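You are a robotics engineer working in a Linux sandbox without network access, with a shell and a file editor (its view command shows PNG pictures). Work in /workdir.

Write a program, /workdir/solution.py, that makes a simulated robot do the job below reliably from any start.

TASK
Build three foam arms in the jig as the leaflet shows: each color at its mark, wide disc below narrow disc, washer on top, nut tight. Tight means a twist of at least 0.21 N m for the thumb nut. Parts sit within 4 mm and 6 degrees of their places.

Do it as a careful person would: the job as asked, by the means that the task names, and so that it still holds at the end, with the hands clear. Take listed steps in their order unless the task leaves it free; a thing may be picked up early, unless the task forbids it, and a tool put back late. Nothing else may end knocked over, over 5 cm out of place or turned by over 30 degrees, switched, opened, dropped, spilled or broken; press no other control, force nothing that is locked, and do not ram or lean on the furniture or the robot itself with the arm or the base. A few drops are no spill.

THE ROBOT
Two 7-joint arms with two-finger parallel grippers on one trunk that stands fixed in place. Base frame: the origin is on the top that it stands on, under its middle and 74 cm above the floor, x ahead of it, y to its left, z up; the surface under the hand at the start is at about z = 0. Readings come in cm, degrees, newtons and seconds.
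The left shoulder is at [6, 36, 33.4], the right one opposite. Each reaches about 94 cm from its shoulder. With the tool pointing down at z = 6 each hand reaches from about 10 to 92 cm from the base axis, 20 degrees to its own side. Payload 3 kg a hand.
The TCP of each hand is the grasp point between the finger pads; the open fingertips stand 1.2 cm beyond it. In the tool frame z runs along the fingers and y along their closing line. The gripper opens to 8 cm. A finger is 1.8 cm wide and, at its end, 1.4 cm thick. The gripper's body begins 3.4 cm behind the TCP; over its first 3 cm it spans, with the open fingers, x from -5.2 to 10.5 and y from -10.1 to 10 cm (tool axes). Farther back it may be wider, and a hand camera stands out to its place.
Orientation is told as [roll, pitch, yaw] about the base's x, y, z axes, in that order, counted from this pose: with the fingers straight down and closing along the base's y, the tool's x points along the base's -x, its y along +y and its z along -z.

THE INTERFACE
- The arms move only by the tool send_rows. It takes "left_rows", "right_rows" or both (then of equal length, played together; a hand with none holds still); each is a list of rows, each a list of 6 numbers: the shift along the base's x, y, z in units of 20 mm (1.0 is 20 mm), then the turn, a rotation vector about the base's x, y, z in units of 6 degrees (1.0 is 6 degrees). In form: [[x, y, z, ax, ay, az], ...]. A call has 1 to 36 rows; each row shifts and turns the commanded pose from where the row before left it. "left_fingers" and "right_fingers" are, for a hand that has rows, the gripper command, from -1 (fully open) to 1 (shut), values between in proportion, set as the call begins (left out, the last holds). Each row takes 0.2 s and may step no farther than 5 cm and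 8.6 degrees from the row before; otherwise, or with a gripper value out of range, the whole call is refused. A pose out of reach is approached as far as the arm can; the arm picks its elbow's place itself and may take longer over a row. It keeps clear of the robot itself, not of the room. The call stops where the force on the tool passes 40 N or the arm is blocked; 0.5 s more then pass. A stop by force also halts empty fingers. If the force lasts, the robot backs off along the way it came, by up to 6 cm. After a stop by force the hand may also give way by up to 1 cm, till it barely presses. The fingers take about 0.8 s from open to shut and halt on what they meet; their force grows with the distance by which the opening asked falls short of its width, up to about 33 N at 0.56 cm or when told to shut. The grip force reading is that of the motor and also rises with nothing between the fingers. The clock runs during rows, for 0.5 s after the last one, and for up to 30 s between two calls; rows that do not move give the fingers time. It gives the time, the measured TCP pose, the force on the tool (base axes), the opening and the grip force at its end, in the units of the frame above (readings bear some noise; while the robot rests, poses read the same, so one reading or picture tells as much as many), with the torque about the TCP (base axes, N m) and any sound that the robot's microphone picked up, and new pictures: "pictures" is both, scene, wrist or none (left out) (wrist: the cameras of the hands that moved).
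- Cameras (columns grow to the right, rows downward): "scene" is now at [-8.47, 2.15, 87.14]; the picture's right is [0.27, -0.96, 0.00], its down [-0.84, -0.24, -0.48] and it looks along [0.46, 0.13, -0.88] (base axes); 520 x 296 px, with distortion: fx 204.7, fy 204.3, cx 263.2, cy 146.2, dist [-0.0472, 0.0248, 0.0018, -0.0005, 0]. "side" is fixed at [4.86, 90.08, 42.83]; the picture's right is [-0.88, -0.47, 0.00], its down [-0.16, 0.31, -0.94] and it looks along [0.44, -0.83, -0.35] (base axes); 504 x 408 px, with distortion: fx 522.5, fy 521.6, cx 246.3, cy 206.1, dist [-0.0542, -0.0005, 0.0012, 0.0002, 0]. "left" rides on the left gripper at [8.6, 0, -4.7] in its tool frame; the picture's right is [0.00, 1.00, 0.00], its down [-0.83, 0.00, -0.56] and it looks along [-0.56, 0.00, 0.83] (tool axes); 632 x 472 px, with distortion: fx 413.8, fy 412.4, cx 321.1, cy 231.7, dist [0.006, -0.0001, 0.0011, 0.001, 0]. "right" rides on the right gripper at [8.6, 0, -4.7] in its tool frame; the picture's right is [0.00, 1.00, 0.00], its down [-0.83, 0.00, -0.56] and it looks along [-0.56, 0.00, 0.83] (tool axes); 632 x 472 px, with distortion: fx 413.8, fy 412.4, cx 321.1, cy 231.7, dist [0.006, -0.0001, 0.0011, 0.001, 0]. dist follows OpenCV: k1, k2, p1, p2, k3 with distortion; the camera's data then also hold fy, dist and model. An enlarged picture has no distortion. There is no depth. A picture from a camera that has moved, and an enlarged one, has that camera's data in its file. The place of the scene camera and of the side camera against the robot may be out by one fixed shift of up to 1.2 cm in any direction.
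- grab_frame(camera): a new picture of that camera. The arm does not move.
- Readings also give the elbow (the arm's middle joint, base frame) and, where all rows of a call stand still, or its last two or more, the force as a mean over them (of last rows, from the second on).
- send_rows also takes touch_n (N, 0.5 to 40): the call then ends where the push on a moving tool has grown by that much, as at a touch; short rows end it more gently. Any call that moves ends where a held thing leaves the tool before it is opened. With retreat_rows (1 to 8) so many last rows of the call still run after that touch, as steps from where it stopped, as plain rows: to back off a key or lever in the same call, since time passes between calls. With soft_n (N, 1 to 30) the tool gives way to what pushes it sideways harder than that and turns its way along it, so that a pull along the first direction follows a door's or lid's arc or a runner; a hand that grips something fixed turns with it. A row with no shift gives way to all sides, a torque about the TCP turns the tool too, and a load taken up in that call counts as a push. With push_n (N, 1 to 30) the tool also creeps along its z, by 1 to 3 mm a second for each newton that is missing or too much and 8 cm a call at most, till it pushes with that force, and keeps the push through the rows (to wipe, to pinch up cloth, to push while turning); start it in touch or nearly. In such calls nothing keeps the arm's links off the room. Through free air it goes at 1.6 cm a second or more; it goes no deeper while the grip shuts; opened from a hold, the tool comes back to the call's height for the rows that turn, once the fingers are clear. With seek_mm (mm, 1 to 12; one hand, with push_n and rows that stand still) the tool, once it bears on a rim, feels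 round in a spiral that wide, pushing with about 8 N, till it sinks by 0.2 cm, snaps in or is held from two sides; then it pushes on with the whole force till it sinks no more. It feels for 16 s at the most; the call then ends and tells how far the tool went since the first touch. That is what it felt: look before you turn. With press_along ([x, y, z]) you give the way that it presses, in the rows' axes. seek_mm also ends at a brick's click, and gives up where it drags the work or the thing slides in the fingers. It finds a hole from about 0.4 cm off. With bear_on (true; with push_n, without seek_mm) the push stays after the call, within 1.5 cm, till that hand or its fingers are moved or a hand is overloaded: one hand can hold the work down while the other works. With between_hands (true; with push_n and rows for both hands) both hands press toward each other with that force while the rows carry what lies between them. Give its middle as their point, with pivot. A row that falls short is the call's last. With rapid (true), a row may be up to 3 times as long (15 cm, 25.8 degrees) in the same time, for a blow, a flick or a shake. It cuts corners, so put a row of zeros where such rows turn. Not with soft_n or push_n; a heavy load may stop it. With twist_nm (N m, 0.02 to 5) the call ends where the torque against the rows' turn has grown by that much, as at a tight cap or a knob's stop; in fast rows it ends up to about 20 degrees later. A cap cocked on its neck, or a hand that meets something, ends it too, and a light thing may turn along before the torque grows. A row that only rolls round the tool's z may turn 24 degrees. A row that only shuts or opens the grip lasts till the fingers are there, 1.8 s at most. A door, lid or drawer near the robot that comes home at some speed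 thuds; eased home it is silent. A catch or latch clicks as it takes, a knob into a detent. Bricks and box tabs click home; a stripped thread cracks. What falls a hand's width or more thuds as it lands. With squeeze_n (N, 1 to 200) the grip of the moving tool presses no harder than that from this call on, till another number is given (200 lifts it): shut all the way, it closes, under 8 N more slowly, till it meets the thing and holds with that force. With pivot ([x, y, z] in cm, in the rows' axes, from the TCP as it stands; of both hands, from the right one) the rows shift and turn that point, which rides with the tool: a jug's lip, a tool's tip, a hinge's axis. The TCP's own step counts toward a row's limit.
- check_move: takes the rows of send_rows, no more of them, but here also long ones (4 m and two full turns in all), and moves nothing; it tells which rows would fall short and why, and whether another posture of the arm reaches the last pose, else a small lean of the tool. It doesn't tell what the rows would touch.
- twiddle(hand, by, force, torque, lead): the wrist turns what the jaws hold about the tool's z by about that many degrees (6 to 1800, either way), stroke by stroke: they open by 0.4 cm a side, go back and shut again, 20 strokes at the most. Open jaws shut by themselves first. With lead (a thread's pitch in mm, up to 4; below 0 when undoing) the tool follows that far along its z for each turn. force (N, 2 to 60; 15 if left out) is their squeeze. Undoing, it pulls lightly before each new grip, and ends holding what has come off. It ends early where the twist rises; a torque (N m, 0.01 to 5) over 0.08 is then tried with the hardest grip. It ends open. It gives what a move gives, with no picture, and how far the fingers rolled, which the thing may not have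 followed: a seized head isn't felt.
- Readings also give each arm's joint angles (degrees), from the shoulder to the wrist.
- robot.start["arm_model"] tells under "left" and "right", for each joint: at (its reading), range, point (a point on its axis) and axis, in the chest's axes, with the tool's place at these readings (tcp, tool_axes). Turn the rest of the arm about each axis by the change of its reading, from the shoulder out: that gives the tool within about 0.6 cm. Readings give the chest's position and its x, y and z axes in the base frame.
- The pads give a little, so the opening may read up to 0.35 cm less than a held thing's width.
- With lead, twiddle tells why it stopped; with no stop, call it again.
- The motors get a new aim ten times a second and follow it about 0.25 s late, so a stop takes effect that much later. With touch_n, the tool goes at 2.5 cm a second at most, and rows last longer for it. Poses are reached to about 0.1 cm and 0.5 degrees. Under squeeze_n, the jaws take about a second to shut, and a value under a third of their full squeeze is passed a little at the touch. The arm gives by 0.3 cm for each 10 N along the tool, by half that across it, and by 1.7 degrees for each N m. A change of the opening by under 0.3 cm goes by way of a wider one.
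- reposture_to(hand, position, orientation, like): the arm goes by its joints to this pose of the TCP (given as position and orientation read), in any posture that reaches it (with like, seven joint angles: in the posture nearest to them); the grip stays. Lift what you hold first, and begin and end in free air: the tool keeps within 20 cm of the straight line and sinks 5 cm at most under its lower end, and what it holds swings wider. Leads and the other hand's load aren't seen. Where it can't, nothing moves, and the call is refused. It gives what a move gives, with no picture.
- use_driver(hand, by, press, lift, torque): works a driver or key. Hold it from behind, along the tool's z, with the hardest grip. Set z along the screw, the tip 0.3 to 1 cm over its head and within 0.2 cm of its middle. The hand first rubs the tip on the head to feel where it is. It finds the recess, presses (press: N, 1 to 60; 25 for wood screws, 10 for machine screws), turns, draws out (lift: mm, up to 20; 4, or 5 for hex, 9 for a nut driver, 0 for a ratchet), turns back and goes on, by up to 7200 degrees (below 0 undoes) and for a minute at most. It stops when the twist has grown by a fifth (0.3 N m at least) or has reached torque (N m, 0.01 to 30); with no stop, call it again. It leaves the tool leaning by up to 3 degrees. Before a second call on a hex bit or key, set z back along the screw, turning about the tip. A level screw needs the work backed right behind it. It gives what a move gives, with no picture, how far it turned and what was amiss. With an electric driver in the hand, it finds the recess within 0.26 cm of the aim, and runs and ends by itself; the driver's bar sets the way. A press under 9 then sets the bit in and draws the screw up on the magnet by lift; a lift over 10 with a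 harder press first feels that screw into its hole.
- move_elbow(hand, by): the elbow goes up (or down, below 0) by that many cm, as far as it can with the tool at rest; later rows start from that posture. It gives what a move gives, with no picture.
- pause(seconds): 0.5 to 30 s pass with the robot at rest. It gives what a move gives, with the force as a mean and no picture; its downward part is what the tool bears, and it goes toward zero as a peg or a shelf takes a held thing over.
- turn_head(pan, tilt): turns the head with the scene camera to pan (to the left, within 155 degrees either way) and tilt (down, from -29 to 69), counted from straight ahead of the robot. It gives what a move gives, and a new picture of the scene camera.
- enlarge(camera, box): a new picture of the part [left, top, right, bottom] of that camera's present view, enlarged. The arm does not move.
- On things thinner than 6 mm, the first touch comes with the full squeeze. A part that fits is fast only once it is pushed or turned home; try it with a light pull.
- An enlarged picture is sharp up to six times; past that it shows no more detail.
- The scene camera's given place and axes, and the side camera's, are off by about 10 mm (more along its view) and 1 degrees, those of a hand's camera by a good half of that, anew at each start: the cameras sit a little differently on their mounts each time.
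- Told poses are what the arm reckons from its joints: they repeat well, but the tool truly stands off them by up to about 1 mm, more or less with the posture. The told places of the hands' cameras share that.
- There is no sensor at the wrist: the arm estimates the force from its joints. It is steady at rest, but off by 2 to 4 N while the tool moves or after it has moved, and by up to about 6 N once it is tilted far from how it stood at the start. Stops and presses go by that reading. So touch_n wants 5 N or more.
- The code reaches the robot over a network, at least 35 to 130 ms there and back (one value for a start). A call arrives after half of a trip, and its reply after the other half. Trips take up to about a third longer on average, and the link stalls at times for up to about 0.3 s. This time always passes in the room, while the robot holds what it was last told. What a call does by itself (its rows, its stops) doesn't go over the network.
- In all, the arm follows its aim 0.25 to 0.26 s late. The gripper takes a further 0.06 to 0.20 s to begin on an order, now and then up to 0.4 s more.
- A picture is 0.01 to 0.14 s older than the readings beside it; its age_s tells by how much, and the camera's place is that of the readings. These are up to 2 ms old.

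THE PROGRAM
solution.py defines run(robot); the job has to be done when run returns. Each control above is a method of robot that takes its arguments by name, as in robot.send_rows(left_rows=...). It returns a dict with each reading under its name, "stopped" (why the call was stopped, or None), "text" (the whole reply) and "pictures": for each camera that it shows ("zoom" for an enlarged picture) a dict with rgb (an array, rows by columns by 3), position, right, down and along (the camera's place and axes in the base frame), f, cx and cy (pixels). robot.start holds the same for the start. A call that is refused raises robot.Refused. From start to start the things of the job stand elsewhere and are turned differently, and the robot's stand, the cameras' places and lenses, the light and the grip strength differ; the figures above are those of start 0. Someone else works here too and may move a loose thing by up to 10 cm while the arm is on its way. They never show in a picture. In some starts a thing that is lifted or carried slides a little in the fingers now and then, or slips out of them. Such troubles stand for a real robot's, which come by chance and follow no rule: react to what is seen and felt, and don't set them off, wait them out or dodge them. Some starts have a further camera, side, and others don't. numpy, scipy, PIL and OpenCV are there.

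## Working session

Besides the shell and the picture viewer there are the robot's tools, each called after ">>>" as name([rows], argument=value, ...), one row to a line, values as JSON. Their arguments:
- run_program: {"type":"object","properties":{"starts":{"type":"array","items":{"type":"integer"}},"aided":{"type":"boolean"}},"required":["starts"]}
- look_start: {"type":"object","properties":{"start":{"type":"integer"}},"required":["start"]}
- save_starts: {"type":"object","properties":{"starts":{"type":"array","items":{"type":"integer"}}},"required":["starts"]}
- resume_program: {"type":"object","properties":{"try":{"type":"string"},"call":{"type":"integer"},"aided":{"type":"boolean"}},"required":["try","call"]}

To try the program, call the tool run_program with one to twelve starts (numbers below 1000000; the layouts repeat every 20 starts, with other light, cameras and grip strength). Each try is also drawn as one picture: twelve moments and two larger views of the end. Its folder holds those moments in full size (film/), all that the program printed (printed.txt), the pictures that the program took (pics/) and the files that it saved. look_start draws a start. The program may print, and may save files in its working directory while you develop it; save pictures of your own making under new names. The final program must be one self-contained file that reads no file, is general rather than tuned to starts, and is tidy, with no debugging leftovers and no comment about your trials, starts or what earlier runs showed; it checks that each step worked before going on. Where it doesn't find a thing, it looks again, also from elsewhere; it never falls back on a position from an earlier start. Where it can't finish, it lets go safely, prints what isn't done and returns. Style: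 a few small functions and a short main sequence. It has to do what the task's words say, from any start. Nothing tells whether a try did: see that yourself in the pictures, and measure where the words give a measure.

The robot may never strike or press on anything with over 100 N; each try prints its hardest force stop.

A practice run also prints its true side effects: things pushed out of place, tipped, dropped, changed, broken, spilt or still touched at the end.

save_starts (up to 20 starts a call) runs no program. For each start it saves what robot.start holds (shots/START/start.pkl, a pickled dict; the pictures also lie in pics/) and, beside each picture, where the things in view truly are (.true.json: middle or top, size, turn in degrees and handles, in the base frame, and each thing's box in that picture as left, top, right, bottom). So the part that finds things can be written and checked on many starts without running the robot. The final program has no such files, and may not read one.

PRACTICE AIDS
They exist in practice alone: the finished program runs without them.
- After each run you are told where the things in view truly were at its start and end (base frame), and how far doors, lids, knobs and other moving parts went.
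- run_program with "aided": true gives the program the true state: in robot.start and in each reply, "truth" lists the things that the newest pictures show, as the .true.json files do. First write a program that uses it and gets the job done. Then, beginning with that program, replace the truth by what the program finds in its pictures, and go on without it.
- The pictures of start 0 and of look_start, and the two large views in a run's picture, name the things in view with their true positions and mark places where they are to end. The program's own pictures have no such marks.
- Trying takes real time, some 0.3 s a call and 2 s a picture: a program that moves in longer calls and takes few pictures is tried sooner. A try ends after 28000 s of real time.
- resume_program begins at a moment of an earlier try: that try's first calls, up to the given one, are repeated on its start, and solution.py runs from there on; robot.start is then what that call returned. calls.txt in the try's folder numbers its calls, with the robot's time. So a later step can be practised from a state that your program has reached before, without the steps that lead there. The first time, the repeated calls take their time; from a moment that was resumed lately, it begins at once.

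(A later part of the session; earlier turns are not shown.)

>>> run_program(starts=[0,2,3,5,6,8,10,12,13,16,17,19], aided=true)

```text
start 0: the program ran to its end; ended at 69 s after 53 calls; force stops 0; side effects: none; picture: runs/014_start0/film.png
truly, at the start (base frame, cm): arm spindle middle [24.0, 35.0, 3.6], turned 89.0 degrees; wide green foam disc middle [27.2, -22.8, 2.5], turned 94.0 degrees; narrow green foam disc middle [44.0, -12.2, 2.5], turned 88.0 degrees; thick washer middle [55.0, 42.7, 0.4], turned -134.0 degrees; arm spindle middle [30.5, 35.0, 3.6], turned 89.0 degrees; wide blue foam disc middle [35.0, -9.5, 2.5], turned -90.0 degrees; narrow blue foam disc middle [49.1, -26.7, 1.9], turned -4.0 degrees; thick washer middle [46.9, 30.7, 1.6], turned 31.0 degrees; arm spindle middle [37.0, 35.0, 3.6], turned 89.0 degrees; wide pink foam disc middle [34.0, -23.4, 2.5], turned 92.0 degrees; narrow pink foam disc middle [28.7, -8.6, 2.5], turned -164.0 degrees; thick washer middle [49.0, 25.7, 1.6], turned 178.0 degrees; thumb nut middle [26.2, 22.2, 1.9], turned -73.0 degrees; thumb nut middle [27.3, 4.2, 1.9], turned -32.0 degrees; thumb nut middle [22.4, -0.3, 1.9], turned -176.0 degrees; foam arm leaflet middle [63.0, 10.0, 13.3], turned -90.0 degrees
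truly, at the end (base frame, cm): arm spindle middle [24.0, 35.0, 3.6], turned 89.0 degrees; wide green foam disc middle [27.2, -22.8, 2.5], turned 94.0 degrees; narrow green foam disc middle [44.0, -12.2, 2.5], turned 88.0 degrees; thick washer middle [55.0, 42.7, 0.4], turned -134.0 degrees; arm spindle middle [30.5, 35.0, 3.6], turned 89.0 degrees; wide blue foam disc middle [35.0, -9.5, 2.5], turned -90.0 degrees; narrow blue foam disc middle [49.1, -26.7, 1.9], turned -4.0 degrees; thick washer middle [46.9, 30.7, 1.6], turned 31.0 degrees; arm spindle middle [37.0, 35.0, 3.6], turned 89.0 degrees; wide pink foam disc middle [34.0, -23.4, 2.5], turned 92.0 degrees; narrow pink foam disc middle [28.7, -8.6, 2.5], turned -164.0 degrees; thick washer middle [49.0, 25.7, 1.6], turned 178.0 degrees; thumb nut middle [26.2, 22.2, 1.9], turned -73.0 degrees; thumb nut middle [27.3, 4.2, 1.9], turned -32.0 degrees; thumb nut middle [22.4, -0.3, 1.9], turned -176.0 degrees; foam arm leaflet middle [63.0, 10.0, 13.3], turned -90.0 degrees

start 2: the program ran to its end; ended at 70 s after 49 calls; force stops 0; side effects: pressed on wallx- with the arm or base; picture: runs/014_start2/film.png
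truly, at the start (base frame, cm): arm spindle middle [19.0, 25.0, 3.6], turned 89.0 degrees; wide green foam disc middle [23.0, -38.4, 1.3], turned 67.0 degrees; narrow green foam disc middle [43.4, -16.2, 2.5], turned 151.0 degrees; thick washer middle [41.9, 33.4, 1.6], turned -75.0 degrees; arm spindle middle [25.5, 25.0, 3.6], turned 89.0 degrees; wide blue foam disc middle [32.7, -21.8, 2.5], turned -172.0 degrees; narrow blue foam disc middle [42.5, -26.8, 2.5], turned -132.0 degrees; thick washer middle [38.0, 26.6, 1.6], turned 14.0 degrees; arm spindle middle [32.0, 25.0, 3.6], turned 89.0 degrees; wide pink foam disc middle [28.2, -30.9, 2.5], turned -4.0 degrees; narrow pink foam disc middle [23.0, -19.9, 2.5], turned -14.0 degrees; thick washer middle [42.1, 10.0, 1.6], turned 4.0 degrees; thumb nut middle [19.0, 7.5, 1.9], turned -90.0 degrees; thumb nut middle [16.8, 2.0, 1.9], turned 54.0 degrees; thumb nut middle [19.8, -12.3, 1.9], turned 21.0 degrees; foam arm leaflet middle [58.2, 2.3, 13.3], turned -91.0 degrees
truly, at the end (base frame, cm): arm spindle middle [19.0, 25.0, 3.6], turned 89.0 degrees; wide green foam disc middle [23.0, -38.4, 1.3], turned 67.0 degrees; narrow green foam disc middle [43.4, -16.2, 2.5], turned 151.0 degrees; thick washer middle [41.9, 33.4, 1.6], turned -75.0 degrees; arm spindle middle [25.5, 25.0, 3.6], turned 89.0 degrees; wide blue foam disc middle [32.7, -21.8, 2.5], turned -172.0 degrees; narrow blue foam disc middle [42.5, -26.8, 2.5], turned -132.0 degrees; thick washer middle [38.0, 26.6, 1.6], turned 14.0 degrees; arm spindle middle [32.0, 25.0, 3.6], turned 89.0 degrees; wide pink foam disc middle [28.2, -30.9, 2.5], turned -4.0 degrees; narrow pink foam disc middle [23.0, -19.9, 2.5], turned -14.0 degrees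; thick washer middle [42.1, 10.0, 1.6], turned 4.0 degrees; thumb nut middle [19.0, 7.5, 1.9], turned -90.0 degrees; thumb nut middle [16.8, 2.0, 1.9], turned 54.0 degrees; thumb nut middle [19.8, -12.3, 1.9], turned 21.0 degrees; foam arm leaflet middle [58.2, 2.3, 13.3], turned -91.0 degrees

start 3: the program ran to its end; ended at 68 s after 53 calls; force stops 0; side effects: none; picture: runs/014_start3/film.png
truly, at the start (base frame, cm): arm spindle middle [24.0, 25.0, 3.6], turned 89.0 degrees; wide green foam disc middle [23.9, -32.0, 2.5], turned -112.0 degrees; narrow green foam disc middle [47.5, -22.2, 2.5], turned -136.0 degrees; thick washer middle [48.7, 24.7, 1.6], turned -127.0 degrees; arm spindle middle [30.5, 25.0, 3.6], turned 89.0 degrees; wide blue foam disc middle [31.9, -17.5, 2.5], turned -90.0 degrees; narrow blue foam disc middle [46.3, -37.0, 1.8], turned 152.0 degrees; thick washer middle [42.2, 23.0, 1.6], turned 123.0 degrees; arm spindle middle [37.0, 25.0, 3.6], turned 89.0 degrees; wide pink foam disc middle [34.8, -36.9, 1.9], turned -88.0 degrees; narrow pink foam disc middle [23.1, -19.8, 2.5], turned -76.0 degrees; thick washer middle [49.5, 14.9, 1.6], turned 17.0 degrees; thumb nut middle [23.5, 10.6, 1.9], turned 71.0 degrees; thumb nut middle [26.4, 5.3, 1.9], turned 97.0 degrees; thumb nut middle [27.3, -7.1, 1.9], turned 134.0 degrees; foam arm leaflet middle [63.7, -2.0, 13.3], turned -90.0 degrees
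truly, at the end (base frame, cm): arm spindle middle [24.0, 25.0, 3.6], turned 89.0 degrees; wide green foam disc middle [23.9, -32.0, 2.5], turned -112.0 degrees; narrow green foam disc middle [47.5, -22.2, 2.5], turned -136.0 degrees; thick washer middle [48.7, 24.7, 1.6], turned -127.0 degrees; arm spindle middle [30.5, 25.0, 3.6], turned 89.0 degrees; wide blue foam disc middle [31.9, -17.5, 2.5], turned -90.0 degrees; narrow blue foam disc middle [46.3, -37.0, 1.8], turned 152.0 degrees; thick washer middle [42.2, 23.0, 1.6], turned 123.0 degrees; arm spindle middle [37.0, 25.0, 3.6], turned 89.0 degrees; wide pink foam disc middle [34.8, -36.9, 1.9], turned -88.0 degrees; narrow pink foam disc middle [23.1, -19.8, 2.5], turned -76.0 degrees; thick washer middle [49.5, 14.9, 1.6], turned 17.0 degrees; thumb nut middle [23.5, 10.6, 1.9], turned 71.0 degrees; thumb nut middle [26.4, 5.3, 1.9], turned 97.0 degrees; thumb nut middle [27.3, -7.1, 1.9], turned 134.0 degrees; arm jig middle [35.0, 0.0, 2.8], turned -90.0 degrees

start 5: the program ran to its end; ended at 70 s after 53 calls; force stops 0; side effects: none; picture: runs/014_start5/film.png
truly, at the start (base frame, cm): arm spindle middle [24.0, 30.0, 3.6], turned 89.0 degrees; wide green foam disc middle [30.1, -23.9, 2.5], turned 177.0 degrees; narrow green foam disc middle [49.4, -17.6, 2.5], turned -97.0 degrees; thick washer middle [51.5, 35.9, 1.6], turned -66.0 degrees; arm spindle middle [30.5, 30.0, 3.6], turned 89.0 degrees; wide blue foam disc middle [37.0, -14.3, 2.5], turned -176.0 degrees; narrow blue foam disc middle [49.3, -31.9, 1.9], turned -82.0 degrees; thick washer middle [43.4, 32.2, 1.6], turned 2.0 degrees; arm spindle middle [37.0, 30.0, 3.6], turned 89.0 degrees; wide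 pink foam disc middle [35.8, -32.7, 1.3], turned -35.0 degrees; narrow pink foam disc middle [29.6, -16.2, 2.5], turned -169.0 degrees; thick washer middle [48.4, 23.5, 1.6], turned -29.0 degrees; thumb nut middle [26.8, 12.1, 1.9], turned 120.0 degrees; thumb nut middle [22.1, 5.5, 1.9], turned -90.0 degrees; thumb nut middle [26.5, 1.1, 1.9], turned 108.0 degrees; foam arm leaflet middle [63.4, 4.9, 13.3], turned -89.0 degrees
truly, at the end (base frame, cm): arm spindle middle [24.0, 30.0, 3.6], turned 89.0 degrees; wide green foam disc middle [30.1, -23.9, 2.5], turned 177.0 degrees; narrow green foam disc middle [49.4, -17.6, 2.5], turned -97.0 degrees; thick washer middle [51.5, 35.9, 1.6], turned -66.0 degrees; arm spindle middle [30.5, 30.0, 3.6], turned 89.0 degrees; wide blue foam disc middle [42.7, -21.7, 2.5], turned -175.0 degrees; narrow blue foam disc middle [49.3, -31.9, 1.9], turned -82.0 degrees; thick washer middle [43.4, 32.2, 1.6], turned 2.0 degrees; arm spindle middle [37.0, 30.0, 3.6], turned 89.0 degrees; wide pink foam disc middle [35.8, -32.7, 1.3], turned -35.0 degrees; narrow pink foam disc middle [29.6, -16.2, 2.5], turned -169.0 degrees; thick washer middle [48.4, 23.5, 1.6], turned -29.0 degrees; thumb nut middle [26.8, 12.1, 1.9], turned 120.0 degrees; thumb nut middle [22.1, 5.5, 1.9], turned -90.0 degrees; thumb nut middle [26.5, 1.1, 1.9], turned 108.0 degrees; foam arm leaflet middle [63.4, 4.9, 13.3], turned -89.0 degrees

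start 6: the program ran to its end; ended at 66 s after 53 calls; force stops 0; side effects: none; picture: runs/014_start6/film.png
truly, at the start (base frame, cm): arm spindle middle [24.0, 30.0, 3.6], turned 89.0 degrees; wide green foam disc middle [24.2, -24.7, 2.5], turned -123.0 degrees; narrow green foam disc middle [44.0, -15.0, 2.5], turned -173.0 degrees; thick washer middle [45.2, 37.8, 1.6], turned 170.0 degrees; arm spindle middle [30.5, 30.0, 3.6], turned 89.0 degrees; wide blue foam disc middle [36.0, -15.6, 2.5], turned 77.0 degrees; narrow blue foam disc middle [48.8, -28.6, 2.5], turned -49.0 degrees; thick washer middle [49.2, 21.9, 1.6], turned 2.0 degrees; arm spindle middle [37.0, 30.0, 3.6], turned 89.0 degrees; wide pink foam disc middle [33.0, -30.8, 2.2], turned -4.0 degrees; narrow pink foam disc middle [21.5, -9.3, 2.5], turned 47.0 degrees; thick washer middle [49.2, 16.9, 1.6], turned 178.0 degrees; thumb nut middle [21.5, 9.9, 1.9], turned -122.0 degrees; thumb nut middle [26.7, 7.1, 1.9], turned -36.0 degrees; thumb nut middle [26.8, -0.8, 1.9], turned 34.0 degrees; foam arm leaflet middle [63.4, 9.5, 13.3], turned -89.0 degrees
truly, at the end (base frame, cm): arm spindle middle [24.0, 30.0, 3.6], turned 89.0 degrees; wide green foam disc middle [24.2, -24.7, 2.5], turned -123.0 degrees; narrow green foam disc middle [44.0, -15.0, 2.5], turned -173.0 degrees; thick washer middle [45.2, 37.8, 1.6], turned 170.0 degrees; arm spindle middle [30.5, 30.0, 3.6], turned 89.0 degrees; wide blue foam disc middle [36.0, -15.6, 2.5], turned 77.0 degrees; narrow blue foam disc middle [48.8, -28.6, 2.5], turned -49.0 degrees; thick washer middle [49.2, 21.9, 1.6], turned 2.0 degrees; arm spindle middle [37.0, 30.0, 3.6], turned 89.0 degrees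; wide pink foam disc middle [33.0, -30.8, 2.2], turned -4.0 degrees; narrow pink foam disc middle [21.5, -9.3, 2.5], turned 47.0 degrees; thick washer middle [49.2, 16.9, 1.6], turned 178.0 degrees; thumb nut middle [21.5, 9.9, 1.9], turned -122.0 degrees; thumb nut middle [26.7, 7.1, 1.9], turned -36.0 degrees; thumb nut middle [26.8, -0.8, 1.9], turned 34.0 degrees; foam arm leaflet middle [63.4, 9.5, 13.3], turned -89.0 degrees

start 8: the program ran to its end; ended at 69 s after 55 calls; force stops 0; side effects: none; picture: runs/014_start8/film.png
truly, at the start (base frame, cm): arm spindle middle [24.0, 30.0, 3.6], turned 89.0 degrees; wide green foam disc middle [26.8, -22.6, 2.5], turned -178.0 degrees; narrow green foam disc middle [45.0, -14.5, 2.5], turned -90.0 degrees; thick washer middle [55.1, 30.9, 0.4], turned -179.0 degrees; arm spindle middle [30.5, 30.0, 3.6], turned 89.0 degrees; wide blue foam disc middle [38.4, -17.4, 2.5], turned 86.0 degrees; narrow blue foam disc middle [51.6, -25.2, 2.5], turned 101.0 degrees; thick washer middle [49.8, 25.6, 1.6], turned -6.0 degrees; arm spindle middle [37.0, 30.0, 3.6], turned 89.0 degrees; wide pink foam disc middle [32.3, -32.6, 1.3], turned 141.0 degrees; narrow pink foam disc middle [26.3, -10.1, 2.5], turned -134.0 degrees; thick washer middle [43.9, 22.8, 1.6], turned 102.0 degrees; thumb nut middle [26.9, 10.3, 1.9], turned -13.0 degrees; thumb nut middle [22.1, 3.9, 1.9], turned 126.0 degrees; thumb nut middle [24.0, -2.5, 1.9], turned -90.0 degrees; foam arm leaflet middle [63.0, 5.0, 13.3], turned -90.0 degrees
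truly, at the end (base frame, cm): arm spindle middle [24.0, 30.0, 3.6], turned 89.0 degrees; wide green foam disc middle [26.8, -22.6, 2.5], turned -178.0 degrees; narrow green foam disc middle [45.0, -14.5, 2.5], turned -90.0 degrees; thick washer middle [55.1, 30.9, 0.4], turned -179.0 degrees; arm spindle middle [30.5, 30.0, 3.6], turned 89.0 degrees; wide blue foam disc middle [38.4, -17.4, 2.5], turned 86.0 degrees; narrow blue foam disc middle [51.6, -25.2, 2.5], turned 101.0 degrees; thick washer middle [49.8, 25.6, 1.6], turned -6.0 degrees; arm spindle middle [37.0, 30.0, 3.6], turned 89.0 degrees; wide pink foam disc middle [32.3, -32.6, 1.3], turned 141.0 degrees; narrow pink foam disc middle [26.3, -10.1, 2.5], turned -134.0 degrees; thick washer middle [43.9, 22.8, 1.6], turned 102.0 degrees; thumb nut middle [26.9, 10.3, 1.9], turned -13.0 degrees; thumb nut middle [22.1, 3.9, 1.9], turned 126.0 degrees; thumb nut middle [24.0, -2.5, 1.9], turned -90.0 degrees; arm jig middle [35.0, 5.0, 2.8], turned -90.0 degrees

start 10: the program ran to its end; ended at 73 s after 53 calls; force stops 0; side effects: pressed on wallx- with the arm or base; picture: runs/014_start10/film.png
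truly, at the start (base frame, cm): arm spindle middle [19.0, 25.0, 3.6], turned 89.0 degrees; wide green foam disc middle [22.5, -29.9, 2.5], turned 100.0 degrees; narrow green foam disc middle [40.7, -16.0, 2.5], turned -175.0 degrees; thick washer middle [38.3, 35.4, 1.4], turned 143.0 degrees; arm spindle middle [25.5, 25.0, 3.6], turned 89.0 degrees; wide blue foam disc middle [34.1, -20.0, 2.5], turned 4.0 degrees; narrow blue foam disc middle [46.2, -32.5, 2.5], turned -87.0 degrees; thick washer middle [38.8, 19.5, 1.6], turned 31.0 degrees; arm spindle middle [32.0, 25.0, 3.6], turned 89.0 degrees; wide pink foam disc middle [33.4, -33.8, 2.5], turned -72.0 degrees; narrow pink foam disc middle [20.7, -15.4, 2.5], turned -176.0 degrees; thick washer middle [38.1, 10.4, 1.6], turned -23.0 degrees; thumb nut middle [19.0, 7.5, 1.9], turned -90.0 degrees; thumb nut middle [21.5, 2.4, 1.9], turned -26.0 degrees; thumb nut middle [21.5, -8.4, 1.9], turned 147.0 degrees; foam arm leaflet middle [58.0, 0.0, 13.3], turned -90.0 degrees
truly, at the end (base frame, cm): arm spindle middle [19.0, 25.0, 3.6], turned 89.0 degrees; wide green foam disc middle [22.5, -29.9, 2.5], turned 100.0 degrees; narrow green foam disc middle [40.7, -16.0, 2.5], turned -175.0 degrees; thick washer middle [38.3, 35.4, 1.4], turned 143.0 degrees; arm spindle middle [25.5, 25.0, 3.6], turned 89.0 degrees; wide blue foam disc middle [34.1, -20.0, 2.5], turned 4.0 degrees; narrow blue foam disc middle [46.2, -32.5, 2.5], turned -87.0 degrees; thick washer middle [38.8, 19.5, 1.6], turned 31.0 degrees; arm spindle middle [32.0, 25.0, 3.6], turned 89.0 degrees; wide pink foam disc middle [33.4, -33.8, 2.5], turned -72.0 degrees; narrow pink foam disc middle [20.7, -15.4, 2.5], turned -176.0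 degrees; thick washer middle [38.1, 10.4, 1.6], turned -23.0 degrees; thumb nut middle [19.0, 7.5, 1.9], turned -90.0 degrees; thumb nut middle [21.5, 2.4, 1.9], turned -26.0 degrees; thumb nut middle [21.5, -8.4, 1.9], turned 147.0 degrees; arm jig middle [30.0, 0.0, 2.8], turned -90.0 degrees

start 12: the program ran to its end; ended at 66 s after 51 calls; force stops 0; side effects: none; picture: runs/014_start12/film.png
truly, at the start (base frame, cm): arm spindle middle [24.0, 20.0, 3.6], turned 89.0 degrees; wide green foam disc middle [21.7, -36.7, 2.5], turned -62.0 degrees; narrow green foam disc middle [48.6, -22.2, 2.5], turned -164.0 degrees; thick washer middle [48.3, 29.5, 1.6], turned 100.0 degrees; arm spindle middle [30.5, 20.0, 3.6], turned 89.0 degrees; wide blue foam disc middle [37.3, -22.6, 2.5], turned 85.0 degrees; narrow blue foam disc middle [43.0, -33.9, 2.5], turned -172.0 degrees; thick washer middle [44.8, 19.8, 1.6], turned -136.0 degrees; arm spindle middle [37.0, 20.0, 3.6], turned 89.0 degrees; wide pink foam disc middle [33.1, -39.5, 2.5], turned 15.0 degrees; narrow pink foam disc middle [30.3, -27.5, 2.5], turned -42.0 degrees; thick washer middle [44.3, 7.0, 1.6], turned 14.0 degrees; thumb nut middle [25.1, 4.5, 1.9], turned -93.0 degrees; thumb nut middle [27.0, -5.8, 1.9], turned -38.0 degrees; thumb nut middle [24.0, -19.1, 1.9], turned -37.0 degrees; foam arm leaflet middle [63.0, -5.0, 13.3], turned -90.0 degrees
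truly, at the end (base frame, cm): arm spindle middle [24.0, 20.0, 3.6], turned 89.0 degrees; wide green foam disc middle [21.7, -36.7, 2.5], turned -62.0 degrees; narrow green foam disc middle [48.6, -22.2, 2.5], turned -164.0 degrees; thick washer middle [48.3, 29.5, 1.6], turned 100.0 degrees; arm spindle middle [30.5, 20.0, 3.6], turned 89.0 degrees; wide blue foam disc middle [37.3, -22.6, 2.5], turned 85.0 degrees; narrow blue foam disc middle [43.0, -33.9, 2.5], turned -172.0 degrees; thick washer middle [44.8, 19.8, 1.6], turned -136.0 degrees; arm spindle middle [37.0, 20.0, 3.6], turned 89.0 degrees; wide pink foam disc middle [33.1, -39.5, 2.5], turned 15.0 degrees; narrow pink foam disc middle [30.3, -27.5, 2.5], turned -42.0 degrees; thick washer middle [44.3, 7.0, 1.6], turned 14.0 degrees; thumb nut middle [25.1, 4.5, 1.9], turned -93.0 degrees; thumb nut middle [27.0, -5.8, 1.9], turned -38.0 degrees; thumb nut middle [24.0, -19.1, 1.9], turned -37.0 degrees; arm jig middle [35.0, -5.0, 2.8], turned -90.0 degrees

start 13: the program ran to its end; ended at 69 s after 53 calls; force stops 0; side effects: none; picture: runs/014_start13/film.png
truly, at the start (base frame, cm): arm spindle middle [24.0, 30.0, 3.6], turned 89.0 degrees; wide green foam disc middle [23.6, -27.1, 2.5], turned 79.0 degrees; narrow green foam disc middle [44.6, -9.3, 2.5], turned 10.0 degrees; thick washer middle [55.9, 31.6, 0.4], turned 164.0 degrees; arm spindle middle [30.5, 30.0, 3.6], turned 89.0 degrees; wide blue foam disc middle [35.0, -14.5, 2.5], turned -90.0 degrees; narrow blue foam disc middle [50.6, -28.0, 2.5], turned -161.0 degrees; thick washer middle [49.2, 28.5, 1.6], turned -108.0 degrees; arm spindle middle [37.0, 30.0, 3.6], turned 89.0 degrees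; wide pink foam disc middle [34.8, -27.9, 2.5], turned 39.0 degrees; narrow pink foam disc middle [25.1, -12.7, 2.5], turned -130.0 degrees; thick washer middle [43.6, 16.0, 1.6], turned -5.0 degrees; thumb nut middle [24.4, 10.0, 1.9], turned -14.0 degrees; thumb nut middle [26.3, -1.5, 1.9], turned 53.0 degrees; thumb nut middle [26.1, -6.6, 1.9], turned 18.0 degrees; foam arm leaflet middle [63.0, 5.0, 13.3], turned -90.0 degrees
truly, at the end (base frame, cm): arm spindle middle [24.0, 30.0, 3.6], turned 89.0 degrees; wide green foam disc middle [23.6, -27.1, 2.5], turned 79.0 degrees; narrow green foam disc middle [44.6, -9.3, 2.5], turned 10.0 degrees; thick washer middle [55.9, 31.6, 0.4], turned 164.0 degrees; arm spindle middle [30.5, 30.0, 3.6], turned 89.0 degrees; wide blue foam disc middle [35.0, -14.5, 2.5], turned -90.0 degrees; narrow blue foam disc middle [50.6, -28.0, 2.5], turned -161.0 degrees; thick washer middle [49.2, 28.5, 1.6], turned -108.0 degrees; arm spindle middle [37.0, 30.0, 3.6], turned 89.0 degrees; wide pink foam disc middle [34.8, -27.9, 2.5], turned 39.0 degrees; narrow pink foam disc middle [25.1, -12.7, 2.5], turned -130.0 degrees; thick washer middle [43.6, 16.0, 1.6], turned -5.0 degrees; thumb nut middle [24.4, 10.0, 1.9], turned -14.0 degrees; thumb nut middle [26.3, -1.5, 1.9], turned 53.0 degrees; thumb nut middle [26.1, -6.6, 1.9], turned 18.0 degrees; arm jig middle [35.0, 5.0, 2.8], turned -90.0 degrees

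start 16: the program ran to its end; ended at 67 s after 53 calls; force stops 0; side effects: none; picture: runs/014_start16/film.png
truly, at the start (base frame, cm): arm spindle middle [24.0, 30.0, 3.6], turned 89.0 degrees; wide green foam disc middle [24.1, -32.6, 1.9], turned -127.0 degrees; narrow green foam disc middle [47.7, -18.0, 2.5], turned 162.0 degrees; thick washer middle [42.1, 37.4, 1.6], turned -31.0 degrees; arm spindle middle [30.5, 30.0, 3.6], turned 89.0 degrees; wide blue foam disc middle [37.7, -13.4, 2.5], turned 98.0 degrees; narrow blue foam disc middle [49.3, -27.0, 2.5], turned 175.0 degrees; thick washer middle [45.5, 28.4, 1.6], turned -90.0 degrees; arm spindle middle [37.0, 30.0, 3.6], turned 89.0 degrees; wide pink foam disc middle [35.8, -32.3, 1.8], turned 3.0 degrees; narrow pink foam disc middle [31.2, -13.5, 2.5], turned -112.0 degrees; thick washer middle [48.8, 15.6, 1.6], turned 106.0 degrees; thumb nut middle [26.4, 11.8, 1.9], turned -22.0 degrees; thumb nut middle [21.3, 4.6, 1.9], turned 19.0 degrees; thumb nut middle [22.1, -11.1, 1.9], turned -56.0 degrees; foam arm leaflet middle [63.6, 2.3, 13.3], turned -90.0 degrees
truly, at the end (base frame, cm): arm spindle middle [24.0, 30.0, 3.6], turned 89.0 degrees; wide green foam disc middle [24.1, -32.6, 1.9], turned -127.0 degrees; narrow green foam disc middle [47.7, -18.0, 2.5], turned 162.0 degrees; thick washer middle [42.1, 37.4, 1.6], turned -31.0 degrees; arm spindle middle [30.5, 30.0, 3.6], turned 89.0 degrees; wide blue foam disc middle [37.7, -13.4, 2.5], turned 98.0 degrees; narrow blue foam disc middle [49.3, -27.0, 2.5], turned 175.0 degrees; thick washer middle [45.5, 28.4, 1.6], turned -90.0 degrees; arm spindle middle [37.0, 30.0, 3.6], turned 89.0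 degrees; wide pink foam disc middle [35.8, -32.3, 1.8], turned 3.0 degrees; narrow pink foam disc middle [31.2, -13.5, 2.5], turned -112.0 degrees; thick washer middle [48.8, 15.6, 1.6], turned 106.0 degrees; thumb nut middle [26.4, 11.8, 1.9], turned -22.0 degrees; thumb nut middle [21.3, 4.6, 1.9], turned 19.0 degrees; thumb nut middle [22.1, -11.1, 1.9], turned -56.0 degrees; arm jig middle [35.0, 5.0, 2.8], turned -90.0 degrees

start 17: the program ran to its end; ended at 68 s after 55 calls; force stops 0; side effects: none; picture: runs/014_start17/film.png
truly, at the start (base frame, cm): arm spindle middle [24.0, 40.0, 3.6], turned 89.0 degrees; wide green foam disc middle [22.5, -21.2, 2.1], turned -165.0 degrees; narrow green foam disc middle [44.1, 1.1, 2.5], turned -156.0 degrees; thick washer middle [43.3, 44.0, 1.6], turned 20.0 degrees; arm spindle middle [30.5, 40.0, 3.6], turned 89.0 degrees; wide blue foam disc middle [35.0, -4.5, 2.5], turned -90.0 degrees; narrow blue foam disc middle [51.3, -13.3, 2.5], turned 19.0 degrees; thick washer middle [47.1, 36.7, 1.6], turned 26.0 degrees; arm spindle middle [37.0, 40.0, 3.6], turned 89.0 degrees; wide pink foam disc middle [33.6, -19.9, 2.5], turned -19.0 degrees; narrow pink foam disc middle [23.4, -7.3, 2.5], turned 110.0 degrees; thick washer middle [45.5, 31.8, 1.6], turned -90.0 degrees; thumb nut middle [22.1, 25.9, 1.9], turned 40.0 degrees; thumb nut middle [24.0, 15.0, 1.9], turned -90.0 degrees; thumb nut middle [24.0, 7.5, 1.9], turned -90.0 degrees; foam arm leaflet middle [63.0, 15.0, 13.3], turned -90.0 degrees
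truly, at the end (base frame, cm): arm spindle middle [24.0, 40.0, 3.6], turned 89.0 degrees; wide green foam disc middle [22.5, -21.2, 2.1], turned -165.0 degrees; narrow green foam disc middle [44.1, 1.1, 2.5], turned -156.0 degrees; thick washer middle [43.3, 44.0, 1.6], turned 20.0 degrees; arm spindle middle [30.5, 40.0, 3.6], turned 89.0 degrees; wide blue foam disc middle [35.0, -4.5, 2.5], turned -90.0 degrees; narrow blue foam disc middle [51.3, -13.3, 2.5], turned 19.0 degrees; thick washer middle [47.1, 36.7, 1.6], turned 26.0 degrees; arm spindle middle [37.0, 40.0, 3.6], turned 89.0 degrees; wide pink foam disc middle [33.6, -19.9, 2.5], turned -19.0 degrees; narrow pink foam disc middle [23.4, -7.3, 2.5], turned 110.0 degrees; thick washer middle [45.5, 31.8, 1.6], turned -90.0 degrees; thumb nut middle [22.1, 25.9, 1.9], turned 40.0 degrees; thumb nut middle [24.0, 15.0, 1.9], turned -90.0 degrees; thumb nut middle [24.0, 7.5, 1.9], turned -90.0 degrees; arm jig middle [35.0, 15.0, 2.8], turned -90.0 degrees

start 19: the program ran to its end; ended at 68 s after 57 calls; force stops 0; side effects: none; picture: runs/014_start19/film.png
truly, at the start (base frame, cm): arm spindle middle [24.0, 30.0, 3.6], turned 89.0 degrees; wide green foam disc middle [29.7, -30.7, 2.3], turned 36.0 degrees; narrow green foam disc middle [47.5, -17.0, 2.5], turned 5.0 degrees; thick washer middle [47.1, 38.3, 1.6], turned 99.0 degrees; arm spindle middle [30.5, 30.0, 3.6], turned 89.0 degrees; wide blue foam disc middle [33.5, -16.2, 2.5], turned 1.0 degrees; narrow blue foam disc middle [47.5, -32.7, 1.3], turned 38.0 degrees; thick washer middle [52.4, 29.7, 1.4], turned -90.0 degrees; arm spindle middle [37.0, 30.0, 3.6], turned 89.0 degrees; wide pink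 foam disc middle [38.9, -24.4, 2.5], turned 0.0 degrees; narrow pink foam disc middle [25.5, -9.6, 2.5], turned -107.0 degrees; thick washer middle [43.1, 14.9, 1.6], turned -27.0 degrees; thumb nut middle [25.8, 10.1, 1.9], turned -112.0 degrees; thumb nut middle [27.0, 4.4, 1.9], turned -148.0 degrees; thumb nut middle [21.7, -3.4, 1.9], turned -83.0 degrees; foam arm leaflet middle [63.0, 5.0, 13.3], turned -90.0 degrees
truly, at the end (base frame, cm): arm spindle middle [24.0, 30.0, 3.6], turned 89.0 degrees; wide green foam disc middle [29.7, -30.7, 2.3], turned 36.0 degrees; narrow green foam disc middle [47.5, -17.0, 2.5], turned 5.0 degrees; thick washer middle [47.1, 38.3, 1.6], turned 99.0 degrees; arm spindle middle [30.5, 30.0, 3.6], turned 89.0 degrees; wide blue foam disc middle [33.5, -16.2, 2.5], turned 1.0 degrees; narrow blue foam disc middle [47.5, -32.7, 1.3], turned 38.0 degrees; thick washer middle [52.4, 29.7, 1.4], turned -90.0 degrees; arm spindle middle [37.0, 30.0, 3.6], turned 89.0 degrees; wide pink foam disc middle [38.9, -24.4, 2.5], turned 0.0 degrees; narrow pink foam disc middle [25.5, -9.6, 2.5], turned -107.0 degrees; thick washer middle [43.1, 14.9, 1.6], turned -27.0 degrees; thumb nut middle [25.8, 10.1, 1.9], turned -112.0 degrees; thumb nut middle [27.0, 4.4, 1.9], turned -148.0 degrees; thumb nut middle [21.7, -3.4, 1.9], turned -83.0 degrees; arm jig middle [35.0, 5.0, 2.8], turned -90.0 degrees
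```

```bash
cd /workdir; grep -l STOP runs/014*/log.txt; grep -h "reach" runs/014*/log.txt | cut -c1-300 | head -5
```

```text
runs/014_start0/log.txt
runs/014_start10/log.txt
runs/014_start13/log.txt
runs/014_start16/log.txt
runs/014_start17/log.txt
runs/014_start19/log.txt
runs/014_start2/log.txt
runs/014_start5/log.txt
runs/014_start6/log.txt
runs/014_start8/log.txt
```

```bash
cd /workdir; ls; ls dev; grep STOP runs/014*/log.txt; cat dev/base.py; cat dev/kin.py
```

```text
dev
pics
runs
shots
solution.py
start0
view
base.py
c1.py
e1.py
e2.py
e3.py
e4.py
e5.py
e6.py
e7.py
e8.py
e9.py
ex.py
k2.py
kin.py
mk.sh
mont.py
runs/014_start0/log.txt:STOP stopped in row 2 (right hand): the arm was blocked (forearm on something outside); the commanded pose is now the measured one
runs/014_start10/log.txt:STOP stopped in row 5 (right hand): the arm was blocked (forearm on something outside); the commanded pose is now the measured one
runs/014_start10/log.txt:STOP stopped in row 3 (right hand): the arm was blocked (forearm on something outside); the commanded pose is now the measured one
runs/014_start13/log.txt:STOP stopped in row 4 (right hand): the arm was blocked (forearm on something outside); the commanded pose is now the measured one
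runs/014_start16/log.txt:STOP stopped in row 4 (right hand): the arm was blocked (forearm on something outside); the commanded pose is now the measured one
runs/014_start17/log.txt:STOP stopped in row 7 (right hand): the arm was blocked (forearm on something outside); the commanded pose is now the measured one
runs/014_start17/log.txt:STOP stopped in row 2 (right hand): the arm was blocked (forearm on something outside); the commanded pose is now the measured one
runs/014_start19/log.txt:STOP stopped in row 4 (right hand): the arm was blocked (forearm on something outside); the commanded pose is now the measured one
runs/014_start2/log.txt:STOP stopped in row 5 (right hand): the arm was blocked (forearm on something outside); the commanded pose is now the measured one
runs/014_start5/log.txt:STOP stopped in row 4 (right hand): the arm was blocked (forearm on something outside); the commanded pose is now the measured one
runs/014_start6/log.txt:STOP stopped in row 4 (right hand): the arm was blocked (forearm on something outside); the commanded pose is now the measured one
runs/014_start8/log.txt:STOP stopped in row 4 (right hand): the arm was blocked (forearm on something outside); the commanded pose is now the measured one
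import numpy as np, cv2, pickle
from scipy.spatial.transform import Rotation as Rot
R0=np.diag([-1.,1.,-1.])
def ori(r,p,y): return Rot.from_euler('xyz',[r,p,y],degrees=True).as_matrix()@R0
def rot(axis,deg):
    a=np.array(axis,float); return Rot.from_rotvec(a/np.linalg.norm(a)*np.radians(deg)).as_matrix()
def rv(R): return np.degrees(Rot.from_matrix(R).as_rotvec())
class Bot:
    def __init__(s,robot):
        s.r=robot; s.last=robot.start; s.n=0
    def pose(s,h): return np.array(s.last[h+'_position'],float), ori(*s.last[h+'_orientation'])
    def rows(s,h,p,R,step=4.0,turn=7.0,start=None):
        p0,Q=start or s.pose(h)
        d=np.array(p,float)-p0; w=rv(R@Q.T)
        n=max(1,int(np.ceil(max(np.linalg.norm(d)/step,np.linalg.norm(w)/turn))))
        return [list(d/n/2)+list(w/n/6)]*n
    def go(s,h,p,R=None,step=4.0,turn=7.0,f=None,**kw):
        if R is None: R=s.pose(h)[1]
        rows=s.rows(h,p,R,step,turn)
        while rows:
            a={h+'_rows':rows[:36]}; rows=rows[36:]
            if f is not None: a[h+'_fingers']=f
            s.last=s.r.send_rows(**a,**kw)
            if s.last['stopped']: print('STOP',s.last['stopped']); break
        q,Q=s.pose(h)
        print(h,'at',q,s.last[h+'_orientation'],'err',np.round(q-p,2),np.round(rv(Q@R.T),1),'F',s.last[h+'_contact_force'],'w',s.last[h+'_grip_width'],'j',np.round(s.last[h+'_joint angles']),[l for l in s.last['text'].split('\n') if not l.startswith(('left_','right_','clock','chest','head pan','stopped')) and 'joints allow' not in l])
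        return s.last
    def snap(s,cam,name,box=None):
        o=s.r.grab_frame(camera=cam) if box is None else s.r.enlarge(camera=cam,box=box)
        p=o['pictures'][cam if box is None else 'zoom']
        cv2.imwrite(name+'.png',p['rgb'][...,::-1]); pickle.dump({**p,'reading':{k:v for k,v in o.items() if k!='pictures'}},open(name+'.pkl','wb'))
        return p
_log=open('log.txt','w')
_print=print
def print(*a): _print(*a,file=_log,flush=True)
import numpy as np, pickle
from scipy.spatial.transform import Rotation as Rot
from base import ori,rot,rv
def skew(a): return np.array([[0,-a[2],a[1]],[a[2],0,-a[0]],[-a[1],a[0],0]])
class Kin:
    def __init__(s,start,h):
        m=start['arm_model'][h]; c=np.array(start['chest position'])
        s.q0=np.array(m['at']); s.lim=np.array(m['range']); s.P=np.array(m['point'])+c; s.A=np.array(m['axis']); s.A/=np.linalg.norm(s.A,axis=1)[:,None]
        s.tcp=np.array(m['tcp'])+c; s.R=np.array(m['tool_axes']).T
        s.K=[skew(a) for a in s.A]; s.K2=[k@k for k in s.K]
    def fk(s,q):
        R=np.eye(3); t=np.zeros(3); P=[];A=[]
        for i,d in enumerate(np.radians(q-s.q0)):
            P.append(R@s.P[i]+t); A.append(R@s.A[i])
            R=R@(np.eye(3)+np.sin(d)*s.K[i]+(1-np.cos(d))*s.K2[i]); t=P[-1]-R@s.P[i]
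        return R@s.tcp+t,R@s.R,np.array(P),np.array(A)
    def ik(s,p,R,q,it=60,center=0.3):
        q=np.array(q,float); mid=s.lim.mean(1); half=(s.lim[:,1]-s.lim[:,0])/2
        for k in range(it):
            x,Q,P,A=s.fk(q); e=np.r_[p-x,20*Rot.from_matrix(R@Q.T).as_rotvec()]
            J=np.r_[np.cross(A,x-P).T,20*A.T]
            Ji=J.T@np.linalg.inv(J@J.T+0.5*np.eye(6))
            u=(q-mid)/half; g=-u/(1.02-np.abs(u))**2/np.radians(half)*0.002
            dn=g-Ji@(J@g); dn*=min(1,0.1/(np.abs(dn).max()+1e-9))
            dq=Ji@e+(dn*center if k<it-8 else 0); dq*=min(1,0.3/(np.abs(dq).max()+1e-9))
            q=np.clip(q+np.degrees(dq),s.lim[:,0],s.lim[:,1])
        return q,np.linalg.norm(e)
if __name__=='__main__':
    st=pickle.load(open('shots/0/start.pkl','rb')); rng=np.random.default_rng(0)
    np.set_printoptions(precision=0,suppress=True,linewidth=200)
    K={h:Kin(st,h) for h in('left','right')}
    print(K['left'].fk(np.array([-83.8, -46.8, 116.2, 160.1, 86.1, 33.3, 41.8]))[0]*10)
    Rg=rot([1,0,0],10)@ori(0,0,90)
    for p in [(19,25.7,3.6),(19,25.7,9),(24,35.7,3.6),(24,35.7,9),(24,40.7,3.6),(24,40.7,9),(37,40.7,3.6)]:
      for h in K:
        k=K[h]; S=[]
        for t in range(25):
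            q,e=k.ik(np.array(p),Rg,rng.uniform(k.lim[:,0],k.lim[:,1])*0.8,it=120,center=1)
            m=np.minimum(q-k.lim[:,0],k.lim[:,1]-q).min()
            if e<0.1 and k.fk(q)[2][3][2]>30 and not any(np.abs(q-a).max()<25 for _,a in S): S.append((m,q))
        S.sort(key=lambda a:-a[0])
        for m,q in S[:2]: P=k.fk(q)[2]; print(p,h,round(m),q,'elb',P[3],'wr',P[4])
```

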